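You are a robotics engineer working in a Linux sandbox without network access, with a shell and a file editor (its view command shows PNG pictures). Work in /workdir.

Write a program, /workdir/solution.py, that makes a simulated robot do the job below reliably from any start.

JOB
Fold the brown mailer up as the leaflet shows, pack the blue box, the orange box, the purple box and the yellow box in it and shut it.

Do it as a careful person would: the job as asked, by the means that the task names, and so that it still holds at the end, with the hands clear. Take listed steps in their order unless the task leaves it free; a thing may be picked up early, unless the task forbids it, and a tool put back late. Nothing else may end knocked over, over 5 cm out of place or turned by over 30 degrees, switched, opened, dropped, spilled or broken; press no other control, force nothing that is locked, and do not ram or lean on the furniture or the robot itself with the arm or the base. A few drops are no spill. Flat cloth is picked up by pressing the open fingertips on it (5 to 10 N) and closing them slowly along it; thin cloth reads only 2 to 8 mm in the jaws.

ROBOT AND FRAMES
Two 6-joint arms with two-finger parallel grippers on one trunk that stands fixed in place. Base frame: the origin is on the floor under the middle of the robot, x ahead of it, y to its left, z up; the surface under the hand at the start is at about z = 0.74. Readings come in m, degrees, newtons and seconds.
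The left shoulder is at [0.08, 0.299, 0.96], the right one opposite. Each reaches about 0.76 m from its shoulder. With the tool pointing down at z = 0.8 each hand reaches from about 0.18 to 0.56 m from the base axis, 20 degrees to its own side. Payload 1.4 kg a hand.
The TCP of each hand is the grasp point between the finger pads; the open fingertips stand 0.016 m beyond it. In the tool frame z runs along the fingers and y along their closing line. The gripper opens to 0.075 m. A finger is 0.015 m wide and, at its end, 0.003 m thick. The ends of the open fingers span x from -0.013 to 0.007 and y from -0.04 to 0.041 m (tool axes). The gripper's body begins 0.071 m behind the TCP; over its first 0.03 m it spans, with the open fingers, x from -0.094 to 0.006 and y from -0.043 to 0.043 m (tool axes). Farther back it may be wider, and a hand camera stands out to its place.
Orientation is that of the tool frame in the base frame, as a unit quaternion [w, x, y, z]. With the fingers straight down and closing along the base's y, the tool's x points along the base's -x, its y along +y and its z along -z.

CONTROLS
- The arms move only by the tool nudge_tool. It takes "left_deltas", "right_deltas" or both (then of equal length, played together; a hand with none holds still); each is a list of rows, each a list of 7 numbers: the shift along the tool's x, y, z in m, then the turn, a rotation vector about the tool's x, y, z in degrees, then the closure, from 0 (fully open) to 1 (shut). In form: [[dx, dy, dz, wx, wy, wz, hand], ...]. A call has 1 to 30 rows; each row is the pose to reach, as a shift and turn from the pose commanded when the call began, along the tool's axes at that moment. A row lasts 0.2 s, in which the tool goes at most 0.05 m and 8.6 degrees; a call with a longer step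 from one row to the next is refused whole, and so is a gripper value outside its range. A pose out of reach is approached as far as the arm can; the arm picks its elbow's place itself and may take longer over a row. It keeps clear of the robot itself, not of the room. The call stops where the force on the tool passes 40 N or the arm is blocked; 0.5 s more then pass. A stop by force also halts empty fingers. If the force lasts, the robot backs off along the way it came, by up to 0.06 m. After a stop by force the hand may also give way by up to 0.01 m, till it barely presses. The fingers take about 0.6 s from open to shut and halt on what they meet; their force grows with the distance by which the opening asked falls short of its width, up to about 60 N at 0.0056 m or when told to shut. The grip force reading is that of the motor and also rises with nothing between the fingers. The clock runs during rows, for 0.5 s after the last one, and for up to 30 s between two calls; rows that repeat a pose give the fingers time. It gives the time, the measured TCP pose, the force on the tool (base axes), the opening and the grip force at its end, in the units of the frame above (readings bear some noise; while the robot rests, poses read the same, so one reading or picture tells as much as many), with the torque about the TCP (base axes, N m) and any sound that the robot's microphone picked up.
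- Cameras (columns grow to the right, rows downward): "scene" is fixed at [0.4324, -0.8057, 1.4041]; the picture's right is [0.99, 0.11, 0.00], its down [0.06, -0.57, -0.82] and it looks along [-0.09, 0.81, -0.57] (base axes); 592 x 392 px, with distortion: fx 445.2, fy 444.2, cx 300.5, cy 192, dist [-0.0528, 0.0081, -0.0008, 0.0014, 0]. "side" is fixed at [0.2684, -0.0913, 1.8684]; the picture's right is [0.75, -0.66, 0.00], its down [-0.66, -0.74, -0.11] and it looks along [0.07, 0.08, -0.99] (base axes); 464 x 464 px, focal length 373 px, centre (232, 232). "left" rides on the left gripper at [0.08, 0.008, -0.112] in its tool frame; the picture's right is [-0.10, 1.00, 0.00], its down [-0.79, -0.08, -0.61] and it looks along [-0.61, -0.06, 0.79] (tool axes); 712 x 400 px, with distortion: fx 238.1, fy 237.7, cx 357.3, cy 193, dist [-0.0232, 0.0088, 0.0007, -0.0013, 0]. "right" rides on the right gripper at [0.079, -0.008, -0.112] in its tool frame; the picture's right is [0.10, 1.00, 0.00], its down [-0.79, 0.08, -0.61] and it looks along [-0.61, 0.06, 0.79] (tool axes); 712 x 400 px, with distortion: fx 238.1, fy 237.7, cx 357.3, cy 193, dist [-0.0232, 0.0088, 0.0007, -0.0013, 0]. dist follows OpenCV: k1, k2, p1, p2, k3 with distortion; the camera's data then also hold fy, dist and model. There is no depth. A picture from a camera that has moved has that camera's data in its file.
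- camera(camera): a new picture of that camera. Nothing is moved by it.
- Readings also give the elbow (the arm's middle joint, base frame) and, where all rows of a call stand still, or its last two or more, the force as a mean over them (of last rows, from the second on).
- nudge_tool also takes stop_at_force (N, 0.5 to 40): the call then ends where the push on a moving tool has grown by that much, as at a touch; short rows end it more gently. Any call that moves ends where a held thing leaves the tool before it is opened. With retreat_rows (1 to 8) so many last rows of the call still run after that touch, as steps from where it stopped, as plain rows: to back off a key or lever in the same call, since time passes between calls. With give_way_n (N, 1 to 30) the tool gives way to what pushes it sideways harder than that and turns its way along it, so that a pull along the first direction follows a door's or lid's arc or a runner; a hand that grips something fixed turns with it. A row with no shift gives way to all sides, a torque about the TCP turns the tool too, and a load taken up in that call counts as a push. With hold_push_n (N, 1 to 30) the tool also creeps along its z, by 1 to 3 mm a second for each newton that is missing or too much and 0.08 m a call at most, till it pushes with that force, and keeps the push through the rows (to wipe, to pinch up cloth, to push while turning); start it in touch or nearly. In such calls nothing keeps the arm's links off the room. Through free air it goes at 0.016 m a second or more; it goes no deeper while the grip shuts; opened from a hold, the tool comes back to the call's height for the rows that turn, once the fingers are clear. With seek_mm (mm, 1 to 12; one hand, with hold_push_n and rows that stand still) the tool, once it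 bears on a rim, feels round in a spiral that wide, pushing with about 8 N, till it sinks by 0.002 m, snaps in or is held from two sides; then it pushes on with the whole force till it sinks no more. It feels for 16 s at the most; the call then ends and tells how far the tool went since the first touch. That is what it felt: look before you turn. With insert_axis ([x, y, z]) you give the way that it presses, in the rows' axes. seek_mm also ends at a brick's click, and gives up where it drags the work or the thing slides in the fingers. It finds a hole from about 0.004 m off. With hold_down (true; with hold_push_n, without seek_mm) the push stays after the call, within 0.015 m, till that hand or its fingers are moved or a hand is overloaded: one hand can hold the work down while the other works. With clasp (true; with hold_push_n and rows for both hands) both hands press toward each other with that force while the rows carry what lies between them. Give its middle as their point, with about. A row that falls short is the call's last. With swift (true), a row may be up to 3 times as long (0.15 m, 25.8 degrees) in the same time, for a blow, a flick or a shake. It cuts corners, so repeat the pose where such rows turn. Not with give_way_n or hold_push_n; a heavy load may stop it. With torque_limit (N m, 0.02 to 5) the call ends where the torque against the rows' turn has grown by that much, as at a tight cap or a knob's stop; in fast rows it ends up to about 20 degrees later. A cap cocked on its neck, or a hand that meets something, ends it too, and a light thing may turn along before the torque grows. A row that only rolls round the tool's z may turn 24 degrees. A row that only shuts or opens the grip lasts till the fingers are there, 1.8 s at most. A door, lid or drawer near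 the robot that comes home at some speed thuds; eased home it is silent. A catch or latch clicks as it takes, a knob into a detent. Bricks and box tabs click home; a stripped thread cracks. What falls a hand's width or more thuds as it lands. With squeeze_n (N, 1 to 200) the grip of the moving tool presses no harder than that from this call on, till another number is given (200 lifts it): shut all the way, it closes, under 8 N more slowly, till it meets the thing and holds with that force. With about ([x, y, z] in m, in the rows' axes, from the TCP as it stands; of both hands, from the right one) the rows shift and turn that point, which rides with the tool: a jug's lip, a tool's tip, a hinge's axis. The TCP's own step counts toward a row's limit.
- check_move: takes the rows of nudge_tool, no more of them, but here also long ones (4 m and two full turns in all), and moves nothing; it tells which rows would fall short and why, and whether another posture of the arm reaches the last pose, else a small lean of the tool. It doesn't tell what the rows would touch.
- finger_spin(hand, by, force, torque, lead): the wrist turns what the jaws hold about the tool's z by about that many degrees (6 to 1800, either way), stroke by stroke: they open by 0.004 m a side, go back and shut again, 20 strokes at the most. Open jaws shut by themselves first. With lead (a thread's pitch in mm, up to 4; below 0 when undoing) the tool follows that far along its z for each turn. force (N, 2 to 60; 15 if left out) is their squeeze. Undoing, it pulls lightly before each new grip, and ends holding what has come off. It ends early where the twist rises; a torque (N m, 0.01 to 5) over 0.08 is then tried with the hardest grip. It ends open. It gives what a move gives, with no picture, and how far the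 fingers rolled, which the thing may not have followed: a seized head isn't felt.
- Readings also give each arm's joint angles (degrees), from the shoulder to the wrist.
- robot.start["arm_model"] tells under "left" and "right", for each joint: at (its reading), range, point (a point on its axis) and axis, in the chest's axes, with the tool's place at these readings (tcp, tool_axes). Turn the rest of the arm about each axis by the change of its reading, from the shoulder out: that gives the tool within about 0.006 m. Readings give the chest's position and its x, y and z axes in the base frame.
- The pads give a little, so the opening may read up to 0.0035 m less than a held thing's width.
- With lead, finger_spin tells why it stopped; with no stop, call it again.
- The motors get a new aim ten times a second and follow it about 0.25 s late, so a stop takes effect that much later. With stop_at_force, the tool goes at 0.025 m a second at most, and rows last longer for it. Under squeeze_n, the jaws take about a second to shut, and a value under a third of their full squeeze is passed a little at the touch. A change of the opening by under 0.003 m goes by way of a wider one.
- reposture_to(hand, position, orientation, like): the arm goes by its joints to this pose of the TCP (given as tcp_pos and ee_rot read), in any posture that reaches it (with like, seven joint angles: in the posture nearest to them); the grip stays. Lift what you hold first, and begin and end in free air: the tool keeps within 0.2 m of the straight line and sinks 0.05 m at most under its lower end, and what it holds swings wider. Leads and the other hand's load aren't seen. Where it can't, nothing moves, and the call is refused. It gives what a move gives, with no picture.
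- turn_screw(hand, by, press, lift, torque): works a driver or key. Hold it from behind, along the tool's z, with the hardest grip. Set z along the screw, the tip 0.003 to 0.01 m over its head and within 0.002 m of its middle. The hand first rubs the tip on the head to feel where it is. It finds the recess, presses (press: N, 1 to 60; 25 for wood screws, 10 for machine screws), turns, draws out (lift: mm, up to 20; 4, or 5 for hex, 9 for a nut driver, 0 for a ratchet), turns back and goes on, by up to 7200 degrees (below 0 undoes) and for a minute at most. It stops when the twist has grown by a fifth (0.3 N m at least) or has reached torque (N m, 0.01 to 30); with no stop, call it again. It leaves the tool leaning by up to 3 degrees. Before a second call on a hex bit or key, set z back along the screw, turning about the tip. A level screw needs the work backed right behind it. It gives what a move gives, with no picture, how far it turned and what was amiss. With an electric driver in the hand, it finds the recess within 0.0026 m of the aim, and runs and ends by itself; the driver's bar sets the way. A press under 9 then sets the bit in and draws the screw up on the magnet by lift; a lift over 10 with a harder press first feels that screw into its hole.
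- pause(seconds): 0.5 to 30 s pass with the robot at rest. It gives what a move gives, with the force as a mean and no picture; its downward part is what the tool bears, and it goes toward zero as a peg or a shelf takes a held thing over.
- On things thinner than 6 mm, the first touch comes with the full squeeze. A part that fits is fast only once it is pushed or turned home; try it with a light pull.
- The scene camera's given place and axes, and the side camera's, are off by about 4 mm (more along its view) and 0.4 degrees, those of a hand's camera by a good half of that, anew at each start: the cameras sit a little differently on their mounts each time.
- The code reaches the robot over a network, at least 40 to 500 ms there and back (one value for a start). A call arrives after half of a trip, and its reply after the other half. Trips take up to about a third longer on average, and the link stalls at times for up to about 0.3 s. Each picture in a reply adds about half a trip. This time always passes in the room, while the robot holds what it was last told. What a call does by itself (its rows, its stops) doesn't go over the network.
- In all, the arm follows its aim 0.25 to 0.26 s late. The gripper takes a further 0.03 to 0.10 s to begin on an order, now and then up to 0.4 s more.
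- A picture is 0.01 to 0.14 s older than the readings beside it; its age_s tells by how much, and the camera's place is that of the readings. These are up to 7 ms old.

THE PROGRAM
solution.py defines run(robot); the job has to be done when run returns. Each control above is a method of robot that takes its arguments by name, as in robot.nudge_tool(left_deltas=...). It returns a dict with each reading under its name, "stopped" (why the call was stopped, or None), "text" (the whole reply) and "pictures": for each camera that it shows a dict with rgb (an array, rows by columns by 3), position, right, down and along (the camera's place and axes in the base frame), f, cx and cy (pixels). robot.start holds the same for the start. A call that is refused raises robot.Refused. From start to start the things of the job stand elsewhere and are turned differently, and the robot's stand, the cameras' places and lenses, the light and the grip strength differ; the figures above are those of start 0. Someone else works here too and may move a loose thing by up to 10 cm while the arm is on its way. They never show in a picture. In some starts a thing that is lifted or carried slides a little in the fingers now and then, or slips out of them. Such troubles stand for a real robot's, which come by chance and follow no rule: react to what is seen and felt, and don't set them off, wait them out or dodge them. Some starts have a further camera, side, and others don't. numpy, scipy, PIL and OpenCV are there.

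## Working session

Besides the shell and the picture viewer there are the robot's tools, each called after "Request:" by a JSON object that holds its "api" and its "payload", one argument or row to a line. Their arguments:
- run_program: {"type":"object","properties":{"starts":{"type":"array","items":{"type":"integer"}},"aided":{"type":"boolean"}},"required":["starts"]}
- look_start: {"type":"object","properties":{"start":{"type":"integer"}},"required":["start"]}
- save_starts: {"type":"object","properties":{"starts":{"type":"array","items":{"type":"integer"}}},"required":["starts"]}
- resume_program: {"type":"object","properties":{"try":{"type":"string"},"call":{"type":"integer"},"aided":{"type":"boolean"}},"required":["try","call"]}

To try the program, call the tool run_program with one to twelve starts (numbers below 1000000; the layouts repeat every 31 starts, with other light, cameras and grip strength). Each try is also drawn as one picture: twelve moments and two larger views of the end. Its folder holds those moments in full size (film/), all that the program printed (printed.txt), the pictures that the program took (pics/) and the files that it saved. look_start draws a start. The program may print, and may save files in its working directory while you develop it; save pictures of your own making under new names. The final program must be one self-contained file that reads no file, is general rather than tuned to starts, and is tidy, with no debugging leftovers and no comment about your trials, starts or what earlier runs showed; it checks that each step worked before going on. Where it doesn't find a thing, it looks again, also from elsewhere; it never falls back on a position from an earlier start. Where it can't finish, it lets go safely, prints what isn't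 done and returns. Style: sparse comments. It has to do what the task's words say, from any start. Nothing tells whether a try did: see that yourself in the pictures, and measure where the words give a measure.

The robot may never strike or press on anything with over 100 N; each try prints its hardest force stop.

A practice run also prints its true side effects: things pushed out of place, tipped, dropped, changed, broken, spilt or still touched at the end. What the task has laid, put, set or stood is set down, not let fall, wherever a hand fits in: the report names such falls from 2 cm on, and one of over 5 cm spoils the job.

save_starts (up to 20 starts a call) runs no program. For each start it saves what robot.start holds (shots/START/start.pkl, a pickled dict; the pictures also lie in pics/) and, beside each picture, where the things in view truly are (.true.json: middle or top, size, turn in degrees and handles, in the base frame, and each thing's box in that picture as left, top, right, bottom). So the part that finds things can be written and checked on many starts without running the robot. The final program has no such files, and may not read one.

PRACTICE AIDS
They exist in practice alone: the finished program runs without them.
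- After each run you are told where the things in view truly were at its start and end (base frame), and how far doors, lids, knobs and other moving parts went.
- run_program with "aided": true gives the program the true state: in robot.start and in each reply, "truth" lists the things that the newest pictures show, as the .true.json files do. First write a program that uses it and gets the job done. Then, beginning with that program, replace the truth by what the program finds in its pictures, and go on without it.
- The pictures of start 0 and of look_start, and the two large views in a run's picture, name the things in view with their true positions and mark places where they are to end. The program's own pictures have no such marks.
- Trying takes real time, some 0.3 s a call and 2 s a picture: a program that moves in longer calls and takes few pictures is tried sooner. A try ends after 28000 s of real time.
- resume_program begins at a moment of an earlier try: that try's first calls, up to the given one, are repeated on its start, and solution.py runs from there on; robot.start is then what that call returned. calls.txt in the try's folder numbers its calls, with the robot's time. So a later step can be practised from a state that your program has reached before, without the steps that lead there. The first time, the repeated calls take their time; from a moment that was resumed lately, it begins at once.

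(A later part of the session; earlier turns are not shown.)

```bash
cd /workdir && sed -n 600,1180p solution.py
```

```text
        self.sums = [np.pad(np.cumsum(mask, 1), ((1, 1), (1, 0))).astype(float) for mask in (self.mask, table)]

    def areas(self, centre, R, margin=0.0):
        """Pixels of colour, of table and of anything inside the outline of a box that lies so."""
        corners = (self.corners + margin * np.sign(self.corners)) @ R.T + centre
        hull = cv2.convexHull(self.view.project(corners).astype(np.float32))[:, 0]
        sides = np.roll(hull, -1, 0) - hull
        px = hull[:, None] + sides[:, None] * np.arange(0.025, 1, 0.05)[:, None]
        counts = [map_coordinates(sums, [px[..., 1] + 1, px[..., 0] + 0.5], order=1, mode="nearest").mean(1)
                  @ sides[:, 1] for sums in self.sums]
        return vec(*counts, cv2.contourArea(hull))

    def blobs(self, z):
        _, _, stats, middles = cv2.connectedComponentsWithStats(
            cv2.morphologyEx(np.uint8(self.mask), cv2.MORPH_CLOSE, np.ones((5, 5))))
        return [self.view.at_height(middle, z) for middle, area in zip(middles[1:], stats[1:, 4]) if area > 25]


def fit_box(paints, lie, start, steps):
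    """The parameters of lie(), which gives a centre and axes, that cover most colour and least table."""
    def loss(x):
        return sum(paint.areas(*lie(x)) @ (-1, 1, 0.1) for paint in paints)
    return minimize(loss, start, method="Nelder-Mead",
                    options=dict(initial_simplex=np.r_[[start], start + np.diag(steps)], maxfev=140)).x


def find_box(name, views, mailer):
    """A box's x, y and yaw on the table, or None."""
    paints = [Paint(view, name, mailer if name in ("orange", "yellow") else None) for view in views]
    z = TABLE + BOXES[name][0][2] / 2 * MM

    def lie(x):
        return vec(x[0], x[1], z), turn(Z, x[2])

    def merit(x):
        merits = []
        for paint in paints:
            if paint.view.shows(lie(x)[0]):
                inner = paint.areas(*lie(x))
                ring = paint.areas(*lie(x), 0.012) - inner
                inner, ring = inner / inner[2], ring / ring[2]
                merits.append((inner[0] - inner[1] - 2 * ring[0]) * min(1, 1.6 * ring[1]))
        return sum(merits)

    spots = [vec(p[0], p[1], 0) for paint in paints for p in paint.blobs(z) if 0.1 < p[0] < 0.85 and abs(p[1]) < 0.7]
    starts = [max((spot + yaw * Z for yaw in range(0, 180, 30)), key=merit) for spot in spots]
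    fits = [fit_box(paints, lie, start, (0.008, 0.008, 15)) for start in sorted(starts, key=merit)[-4:]]
    best = max(fits, key=merit, default=None)
    return best if fits and merit(best) > 0.3 else None


def pixels_inside(view, name, mailer):
    """How much of a box's colour shows in the mailer. A warm colour must be more vivid than the card."""
    _, (low, high), least = BOXES[name]
    hue, saturation, value = view.hsv()[:, view.silhouette(mailer, range(3)) > 0]
    if high < 90:
        least = np.median(saturation[hue < 90]) + 0.17
    return ((low < hue) & (hue < high) & (saturation > least) & (value > 0.3)).sum()


# ---------------------------------------------------------------- moving

OPEN = 75.0
SIDE_NAME = {-1: "left", 1: "right"}


class Pose:
    """Place of the fingertips' middle, the tool's axes, the opening in mm and the push that the tool exerts."""

    def __init__(self, p, R, gap=0.0, push=np.zeros(6)):
        self.p, self.R, self.gap, self.push = p, R, gap, push

    def toward(self, other, share):
        return Pose(self.p + share * (other.p - self.p), self.R @ expm(share * logm(self.R.T @ other.R)),
                    self.gap + share * (other.gap - self.gap), self.push + share * (other.push - self.push))

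    def shifted(self, by):
        return Pose(self.p + by, self.R, self.gap)

    def turned(self, point, axis, degrees):
        R = turn(axis, degrees)
        return Pose(point + R @ (self.p - point), R @ self.R, self.gap)

    def opened(self, gap):
        return Pose(self.p, self.R, gap)


def attitude(camera, lean=0.0, tilt=0.0):
    """Fingers down, the camera at a bearing; the hand leans toward it and tilts to the left of it."""
    return turn(Z, camera) @ turn(X, -tilt) @ turn(Y, lean) @ np.diag([1.0, -1, -1])


def above(s, x, y, height, camera=-90.0, lean=0.0, tilt=0.0, gap=OPEN):
    """A pose over the table, written for the right side and mirrored by s; y counts outward."""
    return Pose(vec(x, -s * y, TABLE + height), attitude(s * (camera - 90), lean, s * tilt), gap)


class Arm:
    def __init__(self, name, belief, reply):
        self.name, self.belief, self.chain = name, belief, belief.chains[name]
        self.read(reply)
        self.adopt()

    def read(self, reply):
        self.q = np.radians(reply[self.name + "_joint angles"])[self.chain.used]
        self.gap = reply[self.name + "_finger_gap"] / MM

    def adopt(self):
        """Takes the present pose as the commanded one."""
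        self.aim, self.sent, self.way = self.q, self.q, np.zeros(6)
        self.goal, self.unsure = self.pose(), True

    def slack(self):
        return np.clip((self.sent - self.q) / DRAG * 1.5, -1, 1)

    def pose(self):
        lag = self.sent - self.q
        flex = SAG * STIFFNESS * (lag - np.clip(lag, -DRAG, DRAG))
        q = self.q + self.belief.joint_error(self.name, self.q) - PLAY * self.slack() - flex
        p, R = self.chain.fk(q)[:2]
        return Pose(p + self.belief.offset(self.name, R), R, self.gap)

    def solve(self, pose, seed):
        error = self.belief.joint_error(self.name, seed)
        low, high = self.chain.low + np.radians([2, 2, 28, 2, 2, 2]), self.chain.high - np.radians([2, 2, 6, 2, 2, 2])
        q, miss = self.chain.ik(pose.p - self.belief.offset(self.name, pose.R), pose.R, seed + error,
                                low + error, high + error)
        return q - error, miss

    def compliance(self):
        p, _, axes, points = self.chain.fk(self.aim)
        J = cross(axes, p - points)
        return J.T * (1 / STIFFNESS + SAG) @ J

    def lead(self, push):
        """Joint offsets that make the push, short of the lag at which the arm counts as blocked."""
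        if not push.any():
            return 0
        lag = np.linalg.norm(self.compliance() @ push[:3]) / MM
        return self.chain.yielding(self.aim, push) / max(1, lag / (42 + 3.2 * np.linalg.norm(push[:3])))

    def rows_between(self, a, b, step, swing):
        give = self.compliance() @ (b.push - a.push)[:3]
        return (max(np.linalg.norm(b.p - a.p) / MM / step, np.degrees(np.linalg.norm(logm(a.R.T @ b.R))) / swing)
                + np.linalg.norm(give) / 0.012)

    def rows(self, poses):
        """Rows for nudge_tool that lead each joint by as much as friction and push hold it back."""
        p0, R0 = p, R = self.chain.fk(self.sent)[:2]
        rows = []
        for pose in poses:
            q = self.solve(pose, self.aim)[0]
            self.way = np.clip(self.way + (q - self.aim) / np.radians(0.2), -1, 1)
            self.aim, self.goal = q, pose
            wanted = q + (DRAG + PLAY) * self.way + self.lead(pose.push)
            p1, R1 = self.chain.fk(wanted)[:2]
            length = max(np.linalg.norm(p1 - p) / 0.046, np.linalg.norm(logm(R.T @ R1)) / 0.145, 1)
            self.sent = self.sent + (wanted - self.sent) / length
            p, R = self.chain.fk(self.sent)[:2]
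            row = np.r_[R0.T @ (p - R @ TIP - p0 + R0 @ TIP), np.degrees(logm(R0.T @ R)),
                        np.clip(1 - pose.gap / OPEN, 0, 1)]
            rows.append([float(value) for value in row])
        return rows


class Rig:
    """The two arms and the cameras. Side -1 is the left, +1 the right."""

    def __init__(self, robot):
        self.robot = robot
        start = robot.start
        self.belief = Belief({hand: Chain(start["arm_model"][hand], vec(start["chest position"]),
                                          start["chest axes"]) for hand in HANDS})
        self.arm = {s: Arm(name, self.belief, start) for s, name in SIDE_NAME.items()}
        self.fixed = [name for name in ("scene", "side") if name in start["pictures"]]
        self.balance = dict.fromkeys(CAMERAS, 1)
        self.heard = ""

    def call(self, control, **arguments):
        reply = control(**arguments)
        self.heard += reply["text"]
        return reply

    def hold(self, seconds):
        reply = self.call(self.robot.pause, seconds=seconds)
        for arm in self.arm.values():
            arm.read(reply)

    def view(self, camera):
        """A new picture from a fixed camera, or from the hand of that side."""
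        name, arm = SIDE_NAME.get(camera, camera), self.arm.get(camera)
        picture = self.call(self.robot.camera, camera=name)["pictures"][name]
        view = View(name, picture, arm.q, arm.slack()) if arm else View(name, picture)
        view.rgb *= self.balance[name]
        self.belief.seat(view)
        return view

    def views(self, *cameras):
        """Pictures, taken once the arms have stopped swinging."""
        self.hold(0.6)
        return [self.view(camera) for camera in cameras]

    def plan(self, ways, step, swing):
        paths = {s: [self.arm[s].goal] for s in ways}
        for i in range(max(map(len, ways.values()))):
            legs = {s: (paths[s][-1], way[min(i, len(way) - 1)]) for s, way in ways.items()}
            count = int(max(self.arm[s].rows_between(*legs[s], step, swing) for s in legs)) + 1
            for s, (a, b) in legs.items():
                paths[s] += [a.toward(b, (k + 1) / count) for k in range(count)]
        for s, path in paths.items():
            q = self.arm[s].aim
            for pose in path:
                q, miss = self.arm[s].solve(pose, q)
                if miss > 0.025:
                    raise Failed("a pose was out of reach")
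        return {s: path[1:] for s, path in paths.items()}

    def move(self, ways, step=30.0, swing=6.0, wait=0, **options):
        """Leads the hands together through their poses, by up to step mm and swing degrees a row.

        Card that snaps over in the fingers or jolts a pinning hand stops the call; the move then goes on."""
        paths = {s: path + path[-1:] * wait for s, path in self.plan(ways, step, swing).items()}
        harmless = ["left the tool"] + [arm.name + " hand" for s, arm in self.arm.items()
                                        if s not in ways and arm.goal.push.any()]
        jolts = 0
        while any(paths.values()):
            rows = {SIDE_NAME[s] + "_deltas": self.arm[s].rows(path[:30]) for s, path in paths.items()}
            reply = self.call(self.robot.nudge_tool, **rows, **options)
            for arm in self.arm.values():
                arm.read(reply)
            if not (reply["stopped"] or "as far as the arm can" in reply["text"]):
                paths = {s: path[30:] for s, path in paths.items()}
                continue
            jolt = re.search(rf"stopped in row (\d+).*({'|'.join(harmless)})", reply["text"])
            row = int(jolt[1]) - 1 if jolt else 0
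            rest = {s: paths[s][row:] if s in paths else [arm.goal] for s, arm in self.arm.items()}
            for arm in self.arm.values():
                arm.adopt()
            jolts += 1
            if not jolt or jolts > 4:
                raise Failed(reply["stopped"] or "a pose was out of reach")
            paths = self.plan(rest, step, swing)

    def anchor(self):
        """A stop leaves the commanded poses known only roughly; in free air this sets them anew."""
        for arm in self.arm.values():
            if arm.unsure:
                p, R = arm.chain.fk(arm.sent)[:2]
                arm.read(self.robot.reposture_to(
                    hand=arm.name, position=(p - R @ TIP).tolist(),
                    orientation=np.roll(Rotation.from_matrix(R).as_quat(), 1).tolist(),
                    like=np.degrees(np.insert(arm.sent, 2, 0)).tolist()))
                arm.unsure = False

    def go(self, s, *poses, **options):
        self.move({s: poses}, **options)

    def track(self, s, *poses, **options):
        """Goes through poses against a resistance, aiming beyond each by what the last one fell short."""
        lead = 0 * X
        for pose in poses:
            self.go(s, Pose(pose.p + lead, pose.R, pose.gap, pose.push), **options)
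            lead = np.clip(lead + 0.7 * (pose.p - self.arm[s].pose().p), -0.012, 0.012)

    def both(self, way, **options):
        self.move({s: way(s) for s in self.arm}, **options)

    def at(self, s, u, v, w, camera, lean=0.0, tilt=0.0, gap=0.0, finger=0, push=(0, 0, 0)):
        """A pose in the mailer's frame (mm, degrees), written for the right side and mirrored by s.

        With finger 1 the point is the tip of the finger that a positive tilt lowers, with -1 the other's."""
        x, y, yaw = self.belief["pose"]
        frame = expm(Z * yaw)
        R = frame @ attitude(90 + s * (camera - 90), lean, s * tilt)
        lever, force = -R[:, 1] * s * finger * gap / 2 * MM, frame @ (vec(push) * [s, 1, 1])
        return Pose(vec(x, y, TABLE) + frame @ vec(s * u, v, w) * MM - lever, R, gap,
                    np.r_[force, cross(lever, force)])

    def crease(self, name):
        shape, i = self.belief.shape(), INDEX[name]
        return shape.place(i, PIVOT[i]), shape.direct(i, AXIS[i])

    def local(self, p):
        x, y, yaw = self.belief["pose"]
        return expm(Z * yaw).T @ (p - vec(x, y, TABLE)) / MM

    def fingertip(self, s, finger=1):
        pose = self.arm[s].pose()
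        return self.local(pose.p - s * finger * pose.R[:, 1] * pose.gap / 2 * MM) * [s, 1, 1]


# ---------------------------------------------------------------- folding moves

class Folder(Rig):
    """The single folds. Each one bends its crease well past the angle wanted, since the card springs back."""

    def hover(self, s):
        return self.at(s, 185, -25, 110, -70, 15, 0, 50)

    def lookout(self, s):
        return self.at(s, 160, -10, 165, 0, 28, 0, OPEN)

    def facing(self, s):
        return self.at(s, 97, -45, 130, -90, 18, 6, OPEN)

    def high_view(self, s):
        return self.at(s, 155, 75, 235, 0, 25, 0, OPEN)

    def low_view(self, s):
        return self.at(s, 155, -25, 110, 0, 52, 0, OPEN)

    def inset(self):
        """How far toward the lid the hands must work for their cameras to clear the chest."""
        return np.clip((0.362 - self.belief["pose"][0]) / MM, 0, 36)

    def pin(self, s, u, v, hand, force=18, back=0):
        def at(w, share=0):
            return self.at(s, u, v, w, *hand, push=share * vec(0, -back, -force))
        self.go(s, at(85), at(14))
        self.go(s, at(3), at(6, 0.5), step=4)
        self.go(s, at(6, 1))

    def unpin(self, s):
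        goal = self.arm[s].goal
        self.go(s, goal.shifted(0 * Z), goal.shifted(0.08 * Z), step=15)

    def let_go(self):
        """Opens hands that hold something and takes both up and out to the sides."""
        def way(s):
            pose = self.arm[s].pose()
            pose = pose.opened(min(OPEN, pose.gap + 12) if pose.gap > 0.5 else 0)
            raised = pose.shifted(np.clip(TABLE + 0.1 - pose.p[2], 0.02, 0.1) * Z)
            outward = max(0, 0.19 + s * (pose.p[1] - self.belief["pose"][1]))
            return [pose, pose, raised, raised.shifted(-s * outward * Y)]
        for _ in range(3):
            with suppress(Failed):
                return self.both(way, step=12, squeeze_n=200)

    def prise(self, s):
        """Lifts an inner wall by friction on its edge till it stays ajar, then works the fingertip under it."""
        def at(u, w, inward=0, up=0, tilt=8):
            return self.at(s, u, self.inset(), w, -90, np.interp(tilt, [30, 62], [24, 10]), tilt, 40, 1,
                           push=(-inward, 0, up))

        def touch():
            self.go(s, at(227, 12))
            self.go(s, at(226, 7), at(226, 1), at(226, 1.5, 0, -3), at(218, 1.5, 5.5, -3), step=4)
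            return self.fingertip(s)[0]
        for _ in range(5):
            edge = touch()
            self.go(s, at(edge, 4, 6), at(edge - 2, 20, 6.5, 0.5, 2), at(edge - 8, 33, 8.5, -2, -2), step=7, wait=12)
            self.go(s, at(edge - 1, 15, 4), at(edge, 11), at(226, 11), step=6)
            edge = touch()
            self.go(s, at(edge, 4, 6), at(edge - 1, 11, 5), step=5)
            self.go(s, at(edge - 2, 10, 4, 0, 26), at(edge - 5, 9, 3, 0, 44), swing=4)
            self.go(s, at(edge - 10, 8, 2, 0.5, 62), swing=4)
            self.go(s, at(198, 7, 1, 0.5, 62), step=4)
            if self.fingertip(s)[0] < edge - 8:
                return
            self.go(s, at(227, 20, 0, 0, 62))
        raise Failed("an inner wall would not come off the table")

    def raise_inner(self, s):
        """Bends an inner wall up at its outer crease, to serve as a handle."""
        def at(u, w, inward=0, up=0, tilt=55):
            return self.at(s, u, self.inset(), w, -90, 10, tilt, 32, 1, push=(-inward, 0, up))
        self.go(s, at(230, 70, tilt=10))
        self.pin(-s, -30, self.inset(), (-90, 12, 10), 18)
        self.prise(s)
        self.unpin(-s)
        self.pin(-s, -121, self.inset(), (-90, 10, 29), 16)
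        self.go(s, at(196, 12, 2, 3, 62), at(187, 19, 2, 3, 60), at(177, 26, 3, 3), at(166, 29, 4, 2),
                at(155, 28, 4.5, 1), step=6)
        self.hold(3)
        self.go(s, at(175, 25), at(215, 20), at(230, 70, tilt=20), step=15)
        self.unpin(-s)

    def handle(self, s, lean, gap=0, w=22):
        return self.at(s, 159 + gap / 4, 0.4 * lean - 3 + self.inset() * lean / 38, w, -90, lean, gap / 3.5, gap)

    def take_handles(self, lean):
        self.both(lambda s: [self.handle(s, lean, 70), self.handle(s, lean)], wait=3)

    def rock(self, name, *stages, wait=0):
        """Tips the held blank over a crease. A stage is an angle and a shift ahead and up."""
        point, axis = self.crease(name)
        lean = -5 if name == "front" else 35
        self.both(lambda s: [self.handle(s, lean).turned(point, axis, -angle).shifted(vec(ahead, 0, up) * MM)
                             for angle, ahead, up in stages], wait=wait)

    def break_walls(self):
        """Lets the table bend the front and back walls far enough for a finger to get under them."""
        ahead = (0.465 - self.belief["pose"][0]) / MM
        self.both(lambda s: [self.handle(s, 0, 70, 80)])
        self.take_handles(-5)
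        self.rock("front", (0, 0, 15), (30, ahead / 2, 45), (35, ahead, 40), (35, ahead, 0), (55, ahead, 0),
                  (72, ahead, 0), wait=3)
        self.rock("front", (60, ahead, 30), (30, ahead / 2, 30), (0, 0, 15), (0, 0, 0))
        self.both(lambda s: [self.handle(s, -5, 70)])
        self.take_handles(35)
        self.rock("back", (30, -15, 0), (56, -30, 0), (30, -15, 0), (0, 0, 0))
        self.both(lambda s: [self.handle(s, 35, 70), self.handle(s, 25, 70, 85)])

    def pin_base(self, s, u=45):
        self.pin(s, u, -3, (-90, 27, 8, 10), 16)

    def brace(self, s):
        """Pins the floor and leans the fingers on the front wall, so that it can't tip inward."""
        self.pin(s, 50, -14, (-65, 19, 4), 16)
        self.go(s, self.at(s, 50, -14, 6, -65, 34, 4, push=(0, 0, -16)))

    def carry(self, x):
        """Lifts the mailer by its handles or finished side walls and sets it down square, x ahead of the robot."""
        def grip(s, gap=0, up=0):
            if self.belief.angle(("outer", s)) > 70:
                return self.at(s, 100, -14, 36 + up, -90, 30, 0, 0.6 * gap)
            return self.handle(s, 30 if self.belief.angle("back") > 50 else 5, gap, 22 + up)
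        self.both(lambda s: [grip(s, 70, 58)])
        self.both(lambda s: [grip(s, 70), grip(s)], wait=3)
        held = {s: arm.pose().opened(0) for s, arm in self.arm.items()}
        origin, skew = vec(*self.belief["pose"][:2], 0), self.skew()
        moved = {s: pose.turned(origin, Z, -skew).shifted(x * X - origin) for s, pose in held.items()}
        self.both(lambda s: [held[s].shifted(0.012 * Z), moved[s].shifted(0.012 * Z), moved[s]], step=6, swing=2)
        self.both(lambda s: [moved[s].opened(30)], wait=2)
        self.belief.x[:3] = x, 0, -np.pi / 2
        self.both(lambda s: [grip(s, 70), grip(s, 70, 58)])

    def skew(self):
        return wrap(np.degrees(self.belief["pose"][2]) + 90)

    def behind_lid(self, angle, u=64, force=0):
        radius = np.interp(angle, [50, 90, 135, 145], [176, 150, 70, 46])
        return self.at(-1, u, HALF_DEPTH + radius * cos(angle), 2 + radius * sin(angle), -90,
                       np.interp(angle, [15, 70], [25, 0]), np.interp(angle, [50, 125, 150], [60, 55, 28]),
                       push=(0, -force * sin(angle), force * cos(angle)))

    def lift_lid(self):
        """The right hand holds the blank down while the left one gets under the flap and sweeps the lid up."""
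        at = self.behind_lid
        self.pin(1, 45, -12, (0, 16, 0, 30), 16)
        self.go(-1, self.at(-1, 180, 100, 100, -90, 20, 45), at(12, 150), at(4, 130), at(4))
        self.go(-1, *[at(angle, force=1.5) for angle in range(12, 83, 10)], at(60), at(35), at(35, 185), step=20)
        self.unpin(1)

    def fold_back(self):
        at = self.behind_lid
        self.pin(1, 139, -20, (-90, 18, 30), 16)
        start = min(60, self.belief.angle("back") - 11)
        self.go(-1, at(start, 185), at(start))
        self.go(-1, *[at(angle, force=1.5) for angle in np.linspace(start + 6, 120, 9)], step=15)
        self.go(-1, at(135, force=3), at(145, force=8), step=10)
        self.go(-1, at(152, force=15), at(160, force=21), step=3)
        self.hold(10)
        self.go(-1, *[at(angle) for angle in range(145, 59, -10)], at(60, 185), step=15)
        self.ease_lid()
        self.unpin(1)

    def ease_lid(self, s=-1):
        """Tips the upright lid back a little, to make room for the wrists."""
        def at(u, v):
            return self.at(s, u, v, 135, -90, 25, 10)
        self.go(s, self.hover(s), at(150, -20), at(70, -10), at(70, 84), at(70, 20), self.hover(s), step=20)

    def fold_front(self):
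        """One finger sweeps the wall over; the other hooks its edge, so that the first can't slide off."""
        def at(angle, inward=0, down=0, gap=45, clear=0, up=0):
            tilt = np.interp(angle, [20, 110], [33, 0])
            v, w = -55 * cos(angle) + 12 * sin(tilt), 55 * sin(angle) - 12 * cos(tilt)
            if angle > 80 or start > 50:
                radius = np.interp(angle, [110, 140], [31 if start > 50 else 37, 44])
                v, w = -radius * cos(angle), radius * sin(angle)
            return self.at(-1, 62, v - HALF_DEPTH - 2 - clear, max(1, w) + 5 + up, 0, 30, -tilt, gap, -1,
                           push=(0, inward, -down))
        start = self.belief.angle("front")
        self.pin(1, 66, 18, (0, 25, -9.5), 26, 1)
        self.go(-1, at(start, clear=20, up=70), at(start, clear=20, up=8), at(start, clear=18))
        self.go(-1, at(start, 2), *[at(angle, 3 + (angle - start) / 43, -3 * cos(angle))
                                    for angle in np.linspace(start, 130, 7)[1:]], step=8)
        self.go(-1, at(134, 5, 3), at(134, 4, 3, 11), wait=4)
        self.go(-1, at(150, 6, 12, 11), at(158, 6, 18, 12), at(163, 6, 23, 13), step=3)
        self.hold(10)
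        self.go(-1, at(140, gap=20), at(115, clear=4), at(95, clear=10), at(95, clear=15, up=50), step=12)
        self.unpin(1)

    def nudge_front(self, start, end, force):
        def at(v, w=38, push=0):
            return self.at(-1, 80, v, w, 0, 38, -8, push=(0, push, 0))
        self.go(-1, at(start, 90), at(start))
        self.go(-1, at(end, push=force), at(start), step=8)
        self.go(-1, at(start, 90))

    def fold_ear(self, s, name):
        def at(angle, force=0, up=0, out=0):
            ramp = partial(np.interp, angle)
            if name == "back ear":
                side, radius = 1, ramp([-80, -60, 0, 60], [47, 41, 40, 36])
                hand = -90, ramp([10, 45, 80], [-3, 14, 42]), ramp([-45, -10, 20, 60], [38, 31, 32, 39])
            else:
                side, radius = -1, ramp([-80, -60, 0], [50, 46, 36])
                hand = 0, 42, ramp([-60, 0, 40, 110], [-18, -30, -25, -7])
            return self.at(s, 100 + radius * cos(angle) + 5 * sin(angle) + out,
                           side * (57 - radius * sin(angle) + 5 * cos(angle)), ramp([0, 90], [20 + 2 * side, 27]) + up,
                           *hand, push=(-force * sin(angle), -side * force * cos(angle), 0))
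        self.go(s, at(0, 0, 65, 35), at(-80, 0, 55, 38), at(-80, 0, 36, 14), at(-80, 0, 5, 10), at(-65))
        self.go(s, at(-45), at(-20, 0.5), *[at(angle, 1.5) for angle in range(0, 141, 20)], step=10)
        self.hold(5)
        self.go(s, at(110), at(80), at(55), at(50, 0, 60, 25), step=15)

    def square_walls(self):
        """Pushes the front and back walls upright again, till their ears stand on the floor."""
        at = self.behind_lid
        self.pin_base(1)
        self.go(-1, at(66, 185), at(66), at(80), at(98, force=1), at(80), at(68), at(68, 185), step=20)
        self.go(-1, self.hover(-1))
        self.nudge_front(-88, -60, 3)
        self.unpin(1)

    def raise_outer(self, s):
        def at(angle, gap=0, force=0, up=0):
            return self.at(s, HALF_WIDTH + 55 * cos(angle) + 1, 6, 22 + 55 * sin(angle) + up, -90, 35, -angle / 9, gap,
                           push=(-force * sin(angle), 0, force * cos(angle)))
        self.go(s, self.handle(s, 35, 70, 80), self.handle(s, 35, 70))
        self.go(s, at(0), wait=3)
        self.go(s, *[at(angle, 0, 2.5) for angle in range(14, 85, 14)], step=8)
        self.hold(3)
        self.go(s, at(65), at(45))
        self.go(s, at(45, 50), at(45, 50, up=50))

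    def astride(self, s, u, w, gap=0, tilt=-3, inward=0, down=0):
        return self.at(s, u, 6, w, -90, np.interp(tilt, [25, 49], [34, 26]), tilt, gap, 1, push=(-inward, 0, -down))

    def clicked(self):
        return self.heard.count("click") > 1

    def roll_side(self, s):
        """One finger holds the outer wall upright while the other rolls the inner wall over the ears."""
        at = partial(self.astride, s)
        self.go(s, at(210, 85, 60, 49), at(205, 38, 60, 49))
        self.go(s, at(145, 32, 60, 49, 1), at(121, 36, 58, 49, 2), at(104, 42, 52, 32, 2.5, 1),
                at(104, 28, 44, 20, 2, 3), step=8)
        if self.fingertip(s)[2] < 38:
            self.go(s, at(104, 25, 32, 0, 1, 1), at(107, 24, 28, -7, 1, 1), step=8)
            for squeeze in (10, 13, 8, 15):
                if not self.clicked():
                    self.stroke_side(s, squeeze)
        self.go(s, at(112, self.fingertip(s)[2], 28, 0), wait=2, squeeze_n=200)
        self.go(s, at(112, 85, 28, 0), step=15)

    def stroke_side(self, s, squeeze):
        """Pinches the tabs over their slots, then strokes the inner wall down in a light grip."""
        at = partial(self.astride, s)
        for _ in range(3):
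            self.go(s, at(106, 25, 10.5), step=4, wait=3, squeeze_n=200)
            if self.arm[s].gap < 13:
                break
            self.go(s, at(107, 24, self.arm[s].gap + 3, -7), wait=2)
        self.go(s, at(101, 24), wait=7, squeeze_n=squeeze)
        for down in (9, 14, 19, 24):
            if not self.clicked() and self.fingertip(s)[2] > 18:
                self.go(s, at(101, 24, down=down - 2), at(101, 24, down=down), wait=2)
        self.go(s, at(101, self.fingertip(s)[2]))

    def press_side(self, s):
        """Presses a rolled wall's inner edge, which seats its tabs fully."""
        def at(w, force=0):
            return self.at(s, 97, -12, w, 0, -4, -16, push=(0, 0, -force))
        self.go(s, at(85), at(68))
        self.go(s, at(58), at(60, 10), step=4)
        self.go(s, at(60, 22), wait=5)
        self.go(s, at(60), at(85), self.hover(s))

    def twist_wing(self, s):
        """Turns a wing in a pinch, since a push would only tip the lid."""
        point, axis = self.crease(("wing", s))

        def at(angle, gap=0, out=0):
            return self.at(s, 112 + out, HALF_DEPTH, 122 + out / 2, 0, 36, 0, gap).turned(point, axis, angle)
        self.go(s, at(0, 60, 50), at(0, 60))
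        self.go(s, at(0), wait=3)
        self.go(s, *[at(angle) for angle in (22, 44, 66, 86, 66, 44)])
        self.go(s, at(44, 40), at(44, 40, 50))
```

```bash
cd /workdir && sed -n 1180,1540p solution.py
```

```text
        self.go(s, at(44, 40), at(44, 40, 50))

    def crimp_wing(self, s):
        """One finger rolls the wing round to the lid's inside; the other ends behind the lid and backs it."""
        def at(u, v, gap=60, inward=0, ahead=0):
            return self.at(s, u, v, 110, 0, 58, 0, gap, -1, push=(-inward, ahead, 0))
        self.go(s, at(175, 44), at(135, 46))
        self.go(s, at(122, 39, 60, 1, -1), at(110, 28, 60, 2, -1.2), at(96, 23, 60, 2.5, -0.5),
                at(78, 26, 60, 2.2, 0.7), at(66, 35, 34, 1.2, 1.2), step=8)
        self.go(s, at(66, HALF_DEPTH - 9, 11), wait=5)
        self.go(s, at(68, 33, 40), at(84, 23), at(102, 21), at(175, 20), step=15)

    def fold_wing(self, s):
        inner = 28 if self.belief.angle(("wing", -s)) > 30 else 42
        before_wing = [self.at(-s, u, -40, 90, -90, 30, 3, 30) for u in (160, inner)]
        self.go(-s, *before_wing)
        self.pin(-s, inner, -8, (-90, 30, 3, 30), 17)
        if self.belief.angle(("wing", s)) < 30:
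            self.twist_wing(s)
        self.crimp_wing(s)
        self.unpin(-s)
        self.go(-s, *before_wing[::-1])

    def pin_wall(self, s):
        def at(w, down=0, u=100):
            return self.at(s, u, 0, w, -90, 15, 34, push=(0, 0, -down))
        self.go(s, at(100, u=150), at(70))
        self.go(s, at(60), at(62, 10), step=4)
        self.go(s, at(62, 20))

    def fold_flap(self, s):
        """Holds the flap and swings the lid back under it, which also opens the way for packing."""
        hinge, axis = self.crease("lid")

        def at(angle, back, gap=0, out=0):
            upright = self.at(s, 42, HALF_DEPTH, 186 + out, 0, 30, 0, gap)
            return upright.turned(hinge + LID * MM * Z, axis, angle).turned(hinge, axis, -back)
        start = self.belief.angle("flap"), self.lid_rise() - 90
        stages = (22, 2), (45, 5), (70, 20), (95, 40), (115, 55)
        self.pin_wall(-s)
        self.go(s, self.at(s, 160, 30, 235, 0, 30, 0, 60), at(*start, 60, 48), at(*start, 60))
        self.go(s, at(*start), wait=3)
        self.go(s, *[at(*stage) for stage in stages if stage > start], at(132, 62), step=10)
        self.hold(5)
        self.go(s, at(100, 45), at(70, 30), step=10)
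        self.go(s, at(70, 30, 40), at(70, 30, 40, 45))
        self.unpin(-s)

    def on_lid(self, s, rise, tilt, gap, force=0, radius=85, clear=2):
        """The rear fingertip on the lid's outside, the other one ahead of it over the flap."""
        return self.at(s, 15, HALF_DEPTH - radius * cos(rise) + clear * sin(rise),
                       HEIGHT + 1.5 + radius * sin(rise) + clear * cos(rise), 0, 20, -tilt, gap, 1,
                       push=(0, -force * sin(rise), -force * cos(rise)))

    def on_flap(self, s, rise, bend, tilt, force=0, radius=30, clear=2):
        """The front fingertip on the flap's outside, pushing toward the lid's hinge."""
        v = LID * cos(rise) + radius * cos(rise - bend) - clear * sin(rise - bend)
        w = LID * sin(rise) + radius * sin(rise - bend) + clear * cos(rise - bend)
        return self.at(s, 15, HALF_DEPTH - v, HEIGHT + 1.5 + w, 0, 20, -tilt, 39, -1,
                       push=force * unit([0, v, -w]) - min(force, 1.5) * Z)

    def lower_lid(self, s):
        def at(rise, force=0, radius=88, clear=2):
            return self.on_lid(s, rise, np.interp(rise, [55, 116], [0, 18]), OPEN, force, radius, clear)
        rise = self.lid_rise()
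        self.go(s, self.at(s, 160, 30, 220, 0, 25, 0, OPEN), at(rise, clear=35).shifted(0.07 * Z), at(rise, 0, 95, 35))
        self.go(s, at(100, 0, 90, 16), at(85, 1, 90, 8), *[at(rise, 1.5) for rise in (70, 55, 40, 25)], step=10)
        self.go(s, at(40), at(55), at(65), at(65).shifted(0.04 * Z), step=12)

    def lid_rise(self):
        return 180 - self.belief.angle("back") - self.belief.angle("lid")

    def tuck_flap(self, s):
        """Bends the flap in past the front wall, then holds it there while the other finger brings the lid down."""
        def at(v, w, tilt, inward, down):
            return self.at(s, 15, v, w, 0, 20, -tilt, 39, -1, push=(0, inward, -down))

        def bend(rise, more, *hand):
            return self.on_flap(s, 34 + rise * (start - 34), more + np.clip(self.belief.angle("flap"), 55, 80), *hand)
        start = np.clip(self.lid_rise(), 34, 70)
        self.go(s, bend(1.3, 0, 0).shifted(0.03 * Z), bend(1.3, 0, 0))
        self.go(s, bend(0.8, 0, 0), bend(0.4, 2, 6, 1), bend(0.15, 15, 12, 2), step=4, swing=3)
        self.track(s, at(-43, 88, 22, 2.6, 2), at(-45, 78, 30, 2.2, 3), at(-47, 71, 30, 2, 3.5),
                   at(-49, 65, 30, 1.8, 4), at(-53, 65, 16, 1.5, 5), step=4, swing=3)

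    def press_lid(self, s):
        self.go(s, *[self.on_lid(s, rise, tilt, 55, force, 78) for rise, tilt, force in (
            (18, 28, 2), (16, 0, 2), (10, 0, 4), (4, 0, 5), (2, 0, 7), (13, 0, 0))], step=5, swing=4)

    def seat_lid(self, s):
        def at(rise, force=0):
            return self.on_lid(s, rise, 0, 55, force, 97)
        self.go(s, at(14), step=8)
        self.go(s, at(6, 3), at(0, 6), at(0, 9), step=3)
        self.hold(8)
        self.go(s, at(0), at(0).shifted(0.07 * Z), step=10)


# ---------------------------------------------------------------- handling the boxes

CHEST = vec(-0.08, -0.44, 0.80), vec(0.168, 0.44, 0.85)
GRIP_DEPTH = 14 * MM
SQUEEZE = 35
MIDDLE = vec(0, 48, 0) * MM
# Inward corners of the blank's outline, each with the way to a free spot beside it.
FRONT_NOOK, BACK_NOOK = (162, -64, 16, -16), (162, 64, 16, 16)
WING_NOOK, FLAP_NOOK = (116, 116, 22, 9), (95, 219, 18, 16)
NOOK_PAIRS = [(WING_NOOK, WING_NOOK), (WING_NOOK, FRONT_NOOK), (FRONT_NOOK, WING_NOOK), (FLAP_NOOK, FRONT_NOOK),
              (FRONT_NOOK, FLAP_NOOK), (BACK_NOOK, FRONT_NOOK), (FRONT_NOOK, BACK_NOOK)]
PARKING = [(0.365, 0.45), (0.485, 0.45), (0.40, 0.52), (0.50, 0.51), (0.31, 0.50)]
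SLOTS = {"orange": (-38, 23), "purple": (38, 23), "blue": (-29, -20), "yellow": (52, -20)}
SURVEY = [(0.33, 0.42, 0.25, -90, 0), (0.40, 0.17, 0.27, -90, 15), (0.30, 0.27, 0.22, -90, -6)]


def hand_points(pose):
    """Points on the fingers, the rail that they run on, the camera and the wrist."""
    fingers = [(x, k * (pose.gap / 2 + back), -d) for d in (0, 12, 24, 36, 60) for k in (-1, 1)
               for x in (7, 0, -8 - 0.66 * d) for back in (0, 3 + 0.28 * d)]
    rail = [(x, y, z) for x in (-94, -44, 6) for y in (-43, 0, 43) for z in (-87, -101)]
    camera = [(x, y, z) for x in (50, 100) for y in (-20, 20) for z in (-115, -141)]
    wrist = [(x, y, -215) for x in (-78, -10) for y in (-34, 34)]
    return vec(fingers + rail + camera + wrist) * MM @ pose.R.T + pose.p


def distance(points, low, high):
    return np.linalg.norm(np.maximum(0, np.maximum(low - points, points - high)), axis=1).min()


def box_centre(name, place):
    return vec(place[0], place[1], TABLE + BOXES[name][0][2] / 2 * MM)


def suits_packing(s, R):
    return abs(R[2, 0]) < 0.3 and abs(R[2, 1]) < 0.1 and R[0, 0] + s * R[1, 0] < 0


class Packer(Folder):
    def __init__(self, robot):
        super().__init__(robot)
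        self.boxes, self.taken = {}, {}

    def feasible(self, s, *poses):
        """Whether the arm can go straight through these poses, clear of the table and its own chest."""
        arm, q = self.arm[s], self.arm[s].aim
        for pose in [poses[0]] + [a.toward(b, k / 4) for a, b in zip(poses, poses[1:]) for k in range(1, 5)]:
            points = hand_points(pose)
            if distance(points, *CHEST) < 0.033 or points[:, 2].min() < TABLE + min(0.001, pose.p[2] - TABLE - 0.007):
                return False
            q, miss = arm.solve(pose, q)
            if miss > 0.001:
                return False
        return True

    def clearance(self, points, skip=None):
        return min([distance((points - box_centre(name, place)) @ turn(Z, place[2]),
                             *np.outer([-0.5, 0.5], BOXES[name][0]) * MM)
                    for name, place in self.boxes.items() if name != skip], default=1)

    def grasps(self, s, name, upright=False):
        """Pairs of approach and grasp, the most upright first."""
        (length, width, height), place = BOXES[name][0], self.boxes[name]
        options = [(abs(lean) + 2 * abs(skew) + 2.5 * abs(tilt) + 35 * (way % 2) + 200 * abs(along), way, lean, skew,
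                    tilt, along) for way in range(4) for lean in (0, 12, 24, 35, 45, 51, -12, -24, -35)
                   for skew in (0, -12, 12, -24, 24) for tilt in (0, -10, 10, -20, 20) for along in (0, -0.25, 0.25)
                   if way % 2 == 0 or (length < OPEN - 10 and not (skew or along))]
        for _, way, lean, skew, tilt, along in sorted(options):
            R = attitude(place[2] + 90 * way + skew, lean, tilt)
            if upright and (way % 2 or not suits_packing(s, R)):
                continue
            p = box_centre(name, place) + turn(Z, place[2]) @ vec(along * length * MM, 0, height / 2 * MM - GRIP_DEPTH)
            gap = OPEN if way % 2 else min(OPEN, width + 20 + 0.6 * abs(skew) + 0.4 * abs(tilt))
            grasp = Pose(p + R[:, 2] * [0.006, 0.006, 0], R, gap)
            approach = grasp.shifted(0.05 * Z - R[:, 2] * [0.03, 0.03, 0])
            if self.clearance(hand_points(grasp), name) > 0.004 and self.feasible(s, grasp, approach):
                yield approach, grasp

    def settle(self, s, pose, **options):
        """Goes to a pose in free air and makes up for where the soft joints come to rest."""
        self.go(s, pose, **options)
        error = self.arm[s].pose().p - pose.p
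        return np.clip(-error, -0.01, 0.01)

    def holds(self, s, name):
        return self.arm[s].gap > BOXES[name][0][1] - 6

    def check_grip(self, s, name):
        if not self.holds(s, name):
            del self.taken[s]
            raise Failed(f"the {name} box slipped out")

    def release(self, s, play):
        pose = self.arm[s].goal.opened(min(OPEN, self.arm[s].gap + play))
        self.taken.pop(s, None)
        self.go(s, pose, wait=2, squeeze_n=200)
        return pose

    def let_go(self):
        """A box that is still held goes back to where it was taken."""
        for s in list(self.taken):
            pose, home = self.arm[s].pose().opened(0), self.taken.pop(s)
            with suppress(Failed):
                self.go(s, *[end.shifted((TABLE + 0.095 - end.p[2]) * Z) for end in (pose, home)], step=15)
                self.set_down(s, home)
        super().let_go()

    def spot(self, names, views):
        """Updates the places of the boxes that these pictures show; gives the names of the others."""
        found = {name: find_box(name, views, self.belief.shape()) for name in names}
        self.boxes.update({name: place for name, place in found.items() if place is not None})
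        return [name for name in names if found[name] is None]

    def search(self, name):
        for stand in SURVEY:
            self.both(lambda s: [above(s, *stand)])
            if not self.spot([name], self.views(-1, 1, *self.fixed)):
                return
        raise Failed(f"the {name} box is nowhere to be seen")

    def aside(self, s):
        return above(s, 0.37, 0.34, 0.13)

    def rake(self, s, name):
        """Draws a box that no grasp reaches toward the middle of the arm's range."""
        size, centre = vec(BOXES[name][0]) * MM, box_centre(name, self.boxes[name])
        way = unit((vec(0.42, -0.3 * s, 0) - centre) * [1, 1, 0])
        behind = 0.5 / abs(way @ turn(Z, self.boxes[name][2]) / size).max()
        bearing = np.degrees(np.arctan2(centre[1] + 0.3 * s, centre[0] - 0.06))
        hands = [attitude(180, lean) for lean in (-15, -30, -45)] + [
            attitude(bearing - 90 * s, 0, -s * tilt) for tilt in (30, 50, 60, 68)]
        for margin, R in [(margin, R) for margin in (0.018, 0.008, -0.005) for R in hands]:
            start = Pose(centre - (behind + margin) * way + (size[2] / 2 - GRIP_DEPTH * R[2, 2] ** 2) * Z, R, 0,
                         np.r_[-2 * Z, 0, 0, 0])
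            end = Pose(start.p + 0.08 * way, R, 0, start.push)
            if self.feasible(s, start.shifted(0.03 * Z), start, end):
                self.go(s, end.shifted(0.05 * Z), start.shifted(0.03 * Z))
                return self.go(s, start, end, end.shifted(0.05 * Z), step=8)

    def pick(self, name):
        """Grips a box where a last look shows it; gives the side of the hand."""
        for _ in range(6):
            before = self.boxes[name]
            s = 1 if before[1] < 0 else -1
            self.go(s, self.aside(s))
            approach, grasp = next(self.grasps(s, name, True), None) or next(self.grasps(s, name), (None, None))
            if grasp:
                self.go(s, approach)
            else:
                self.rake(s, name)
            if not grasp or self.spot([name], self.views(s)):
                self.search(name)
                continue
            shift = box_centre(name, self.boxes[name]) - box_centre(name, before)
            twist = wrap(self.boxes[name][2] - before[2], 180)
            if np.linalg.norm(shift) > 0.015 or abs(twist) > 12:
                continue
            grasp = grasp.turned(box_centre(name, before), Z, twist).shifted(shift)
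            grasp = grasp.shifted(self.settle(s, grasp.shifted(0.03 * Z), step=10))
            self.go(s, grasp.shifted(0.028 * Z), grasp, step=8)
            self.go(s, grasp.opened(0), wait=4, squeeze_n=SQUEEZE)
            if self.holds(s, name):
                self.boxes[name][2] += wrap(np.degrees(np.arctan2(*grasp.R[1::-1, 1])) - self.boxes[name][2], 90)
                self.taken[s] = self.arm[s].pose().opened(0)
                return s
            self.go(s, grasp, grasp, approach, squeeze_n=200)
        raise Failed(f"the {name} box could not be gripped")

    def set_down(self, s, pose):
        pose = pose.shifted(self.settle(s, pose.shifted(0.012 * Z), step=10))
        self.go(s, pose.shifted(-0.002 * Z), step=4)
        self.go(s, self.release(s, 14).shifted(0.075 * Z), step=10)

    def park(self, s, name):
        """Sets a held box down at the side, out of the way of the folding."""
        held, centre = self.taken[s], box_centre(name, self.boxes[name])
        spots = [vec(x, -s * y, centre[2]) for x, y in PARKING]
        for spot in [spot for spot in spots if self.clearance(spot[None], name) > 0.058]:
            for yaw in (0, 180, 30, -30, 150, -150, 60, -60, 120, -120, 90, -90):
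                down = held.turned(centre, Z, wrap(yaw - self.boxes[name][2])).shifted(spot - centre)
                way = [held.shifted(0.045 * Z), down.shifted(0.045 * Z)]
                if self.clearance(hand_points(down), name) > 0.015 and self.feasible(s, way[0].toward(way[1], 0.1),
                                                                                    way[1], down):
                    self.go(s, *way, step=18)
                    self.check_grip(s, name)
                    self.set_down(s, down)
                    self.boxes[name] = vec(*spot[:2], yaw)
                    return self.go(s, self.aside(s))
        raise Failed(f"there is no room to set the {name} box aside")

    def lower_in(self, s, name, middle, lean):
        """Lowers a held box into its place in the mailer and lets go, unless it meets something on the way."""
        u, v = SLOTS[name]

        def at(u, v, bottom, tilt=0):
            pose = self.at(s, s * u, v, bottom + BOXES[name][0][2] / 2, 0, lean, tilt)
            return pose.shifted(-pose.R @ middle)
        tilt = -5 * (v > 0)
        self.go(s, at(s * 200, -15, 74), at(u, -15, 74), step=18)
        fix = self.settle(s, at(u, v, 66, tilt), step=10)
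        for bottom in (42, 20, 6):
            self.go(s, at(u, v, bottom, tilt).shifted(fix), step=6)
            if not self.holds(s, name) or self.arm[s].pose().p[2] > at(u, v, bottom + 11, tilt).p[2]:
                self.go(s, at(u, v, 74, tilt), at(u, -15, 74), at(s * 215, -15, 74), step=15)
                self.check_grip(s, name)
                raise Failed(f"the {name} box met something")
        self.go(s, at(u, v, 2, tilt).shifted(fix), step=4)
        pose = self.release(s, 8)
        self.go(s, pose.shifted(0.05 * Z), at(u, -15, 70).opened(pose.gap), step=10)
        self.go(s, at(s * 170, -20, 80).opened(pose.gap))

    def poke(self, s, points):
        """Poses that lead the shut fingertips along points on the table.

        A slight lean would ride up on card, and a leaning finger that is pushed ahead would jam."""
        for camera, lean, tilt in ((-90, 0, 0), (-50, 32, 0), (-60, 42, 0), (-60, 54, 0), (0, 0, 0), (0, 0, 14)):
            R = attitude(s * (camera - 90), lean, s * tilt)
            poses = [Pose(point - R[:, 0] * 0.003 * (lean > 0), R) for point in points]
            jams = (unit(np.diff(points, axis=0)) @ R[:, 2]).max() > 0.3
            if not jams and self.feasible(s, poses[0].shifted(0.04 * Z), *poses, poses[-1].shifted(0.04 * Z)):
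                return poses

    def cage(self, pairs, shift, twist, nearest):
        """Ways for the two hands to enter opposite nooks of the blank's outline and take it along."""
        shape = self.belief.shape()
        middle = shape.place(0, MIDDLE)
        for k, pair in [(k, pair) for pair in pairs for k in (1, -1)]:
            tracks = {}
            for s, (u, v, du, dv) in zip((-1, 1), pair):
                entry, nook = (shape.place(0, vec(k * s * (u + out * du), v + out * dv, 0) * MM) for out in (1, 0))
                tracks[s] = vec([entry] + [middle + share * shift + turn(Z, share * twist) @ (nook - middle)
                                           for share in (0, 0.2, 0.4, 0.6, 0.8, 0.95, 1)])
            if (tracks[-1] - tracks[1])[:, 1].min() > 0.08 and min(t[:, 0].min() for t in tracks.values()) > nearest:
                ways = {s: self.poke(s, track) for s, track in tracks.items()}
                if all(ways.values()) and min(cdist(hand_points(a), hand_points(b)).min()
                                              for a, b in zip(*ways.values())) > 0.07:
                    return pair, ways

    def drag(self, ways):
        def at(s, i, clasp=3.0, pull=0 * X):
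            inward = unit((ways[-s][i].p - ways[s][i].p) * [1, 1, 0])
            return Pose(ways[s][i].p, ways[s][i].R, 0, np.r_[pull + clasp * inward - 4.5 * Z, 0, 0, 0])
        self.both(lambda s: [ways[s][0].shifted(0.05 * Z), ways[s][0].shifted(0.012 * Z)])
        self.both(lambda s: [ways[s][0], at(s, 0, 0)], step=4)
        self.both(lambda s: [at(s, 1, 2, 3.5 * unit(ways[s][1].p - ways[s][0].p))], step=4)
        seat = {s: arm.pose().p - ways[s][1].p for s, arm in self.arm.items()}
        spread = {s: (seat[s] - seat[-s]) / 2 for s in seat}
        pull = {s: 3 * unit(way[2].p - way[1].p) for s, way in ways.items()}
        for i in (2, 3, 4, 5, 6, 7, 7):
            self.both(lambda s: [at(s, i, pull=pull[s])], step=8)
            for s, arm in self.arm.items():
                lag = (ways[s][i].p + spread[s] - arm.pose().p) * [1, 1, 0]
                if np.linalg.norm(lag) > 0.055:
                    return
                pull[s] = np.clip(pull[s] + 130 * lag, -6, 6)

    def leave_nooks(self):
        reached = {s: arm.pose().opened(0) for s, arm in self.arm.items()}
        away = {s: 0.01 * unit(reached[s].p - reached[-s].p) for s in reached}
        self.both(lambda s: [reached[s], *[reached[s].shifted(away[s] + up * Z) for up in (0.008, 0.05)]], step=10)


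# ---------------------------------------------------------------- the job
```

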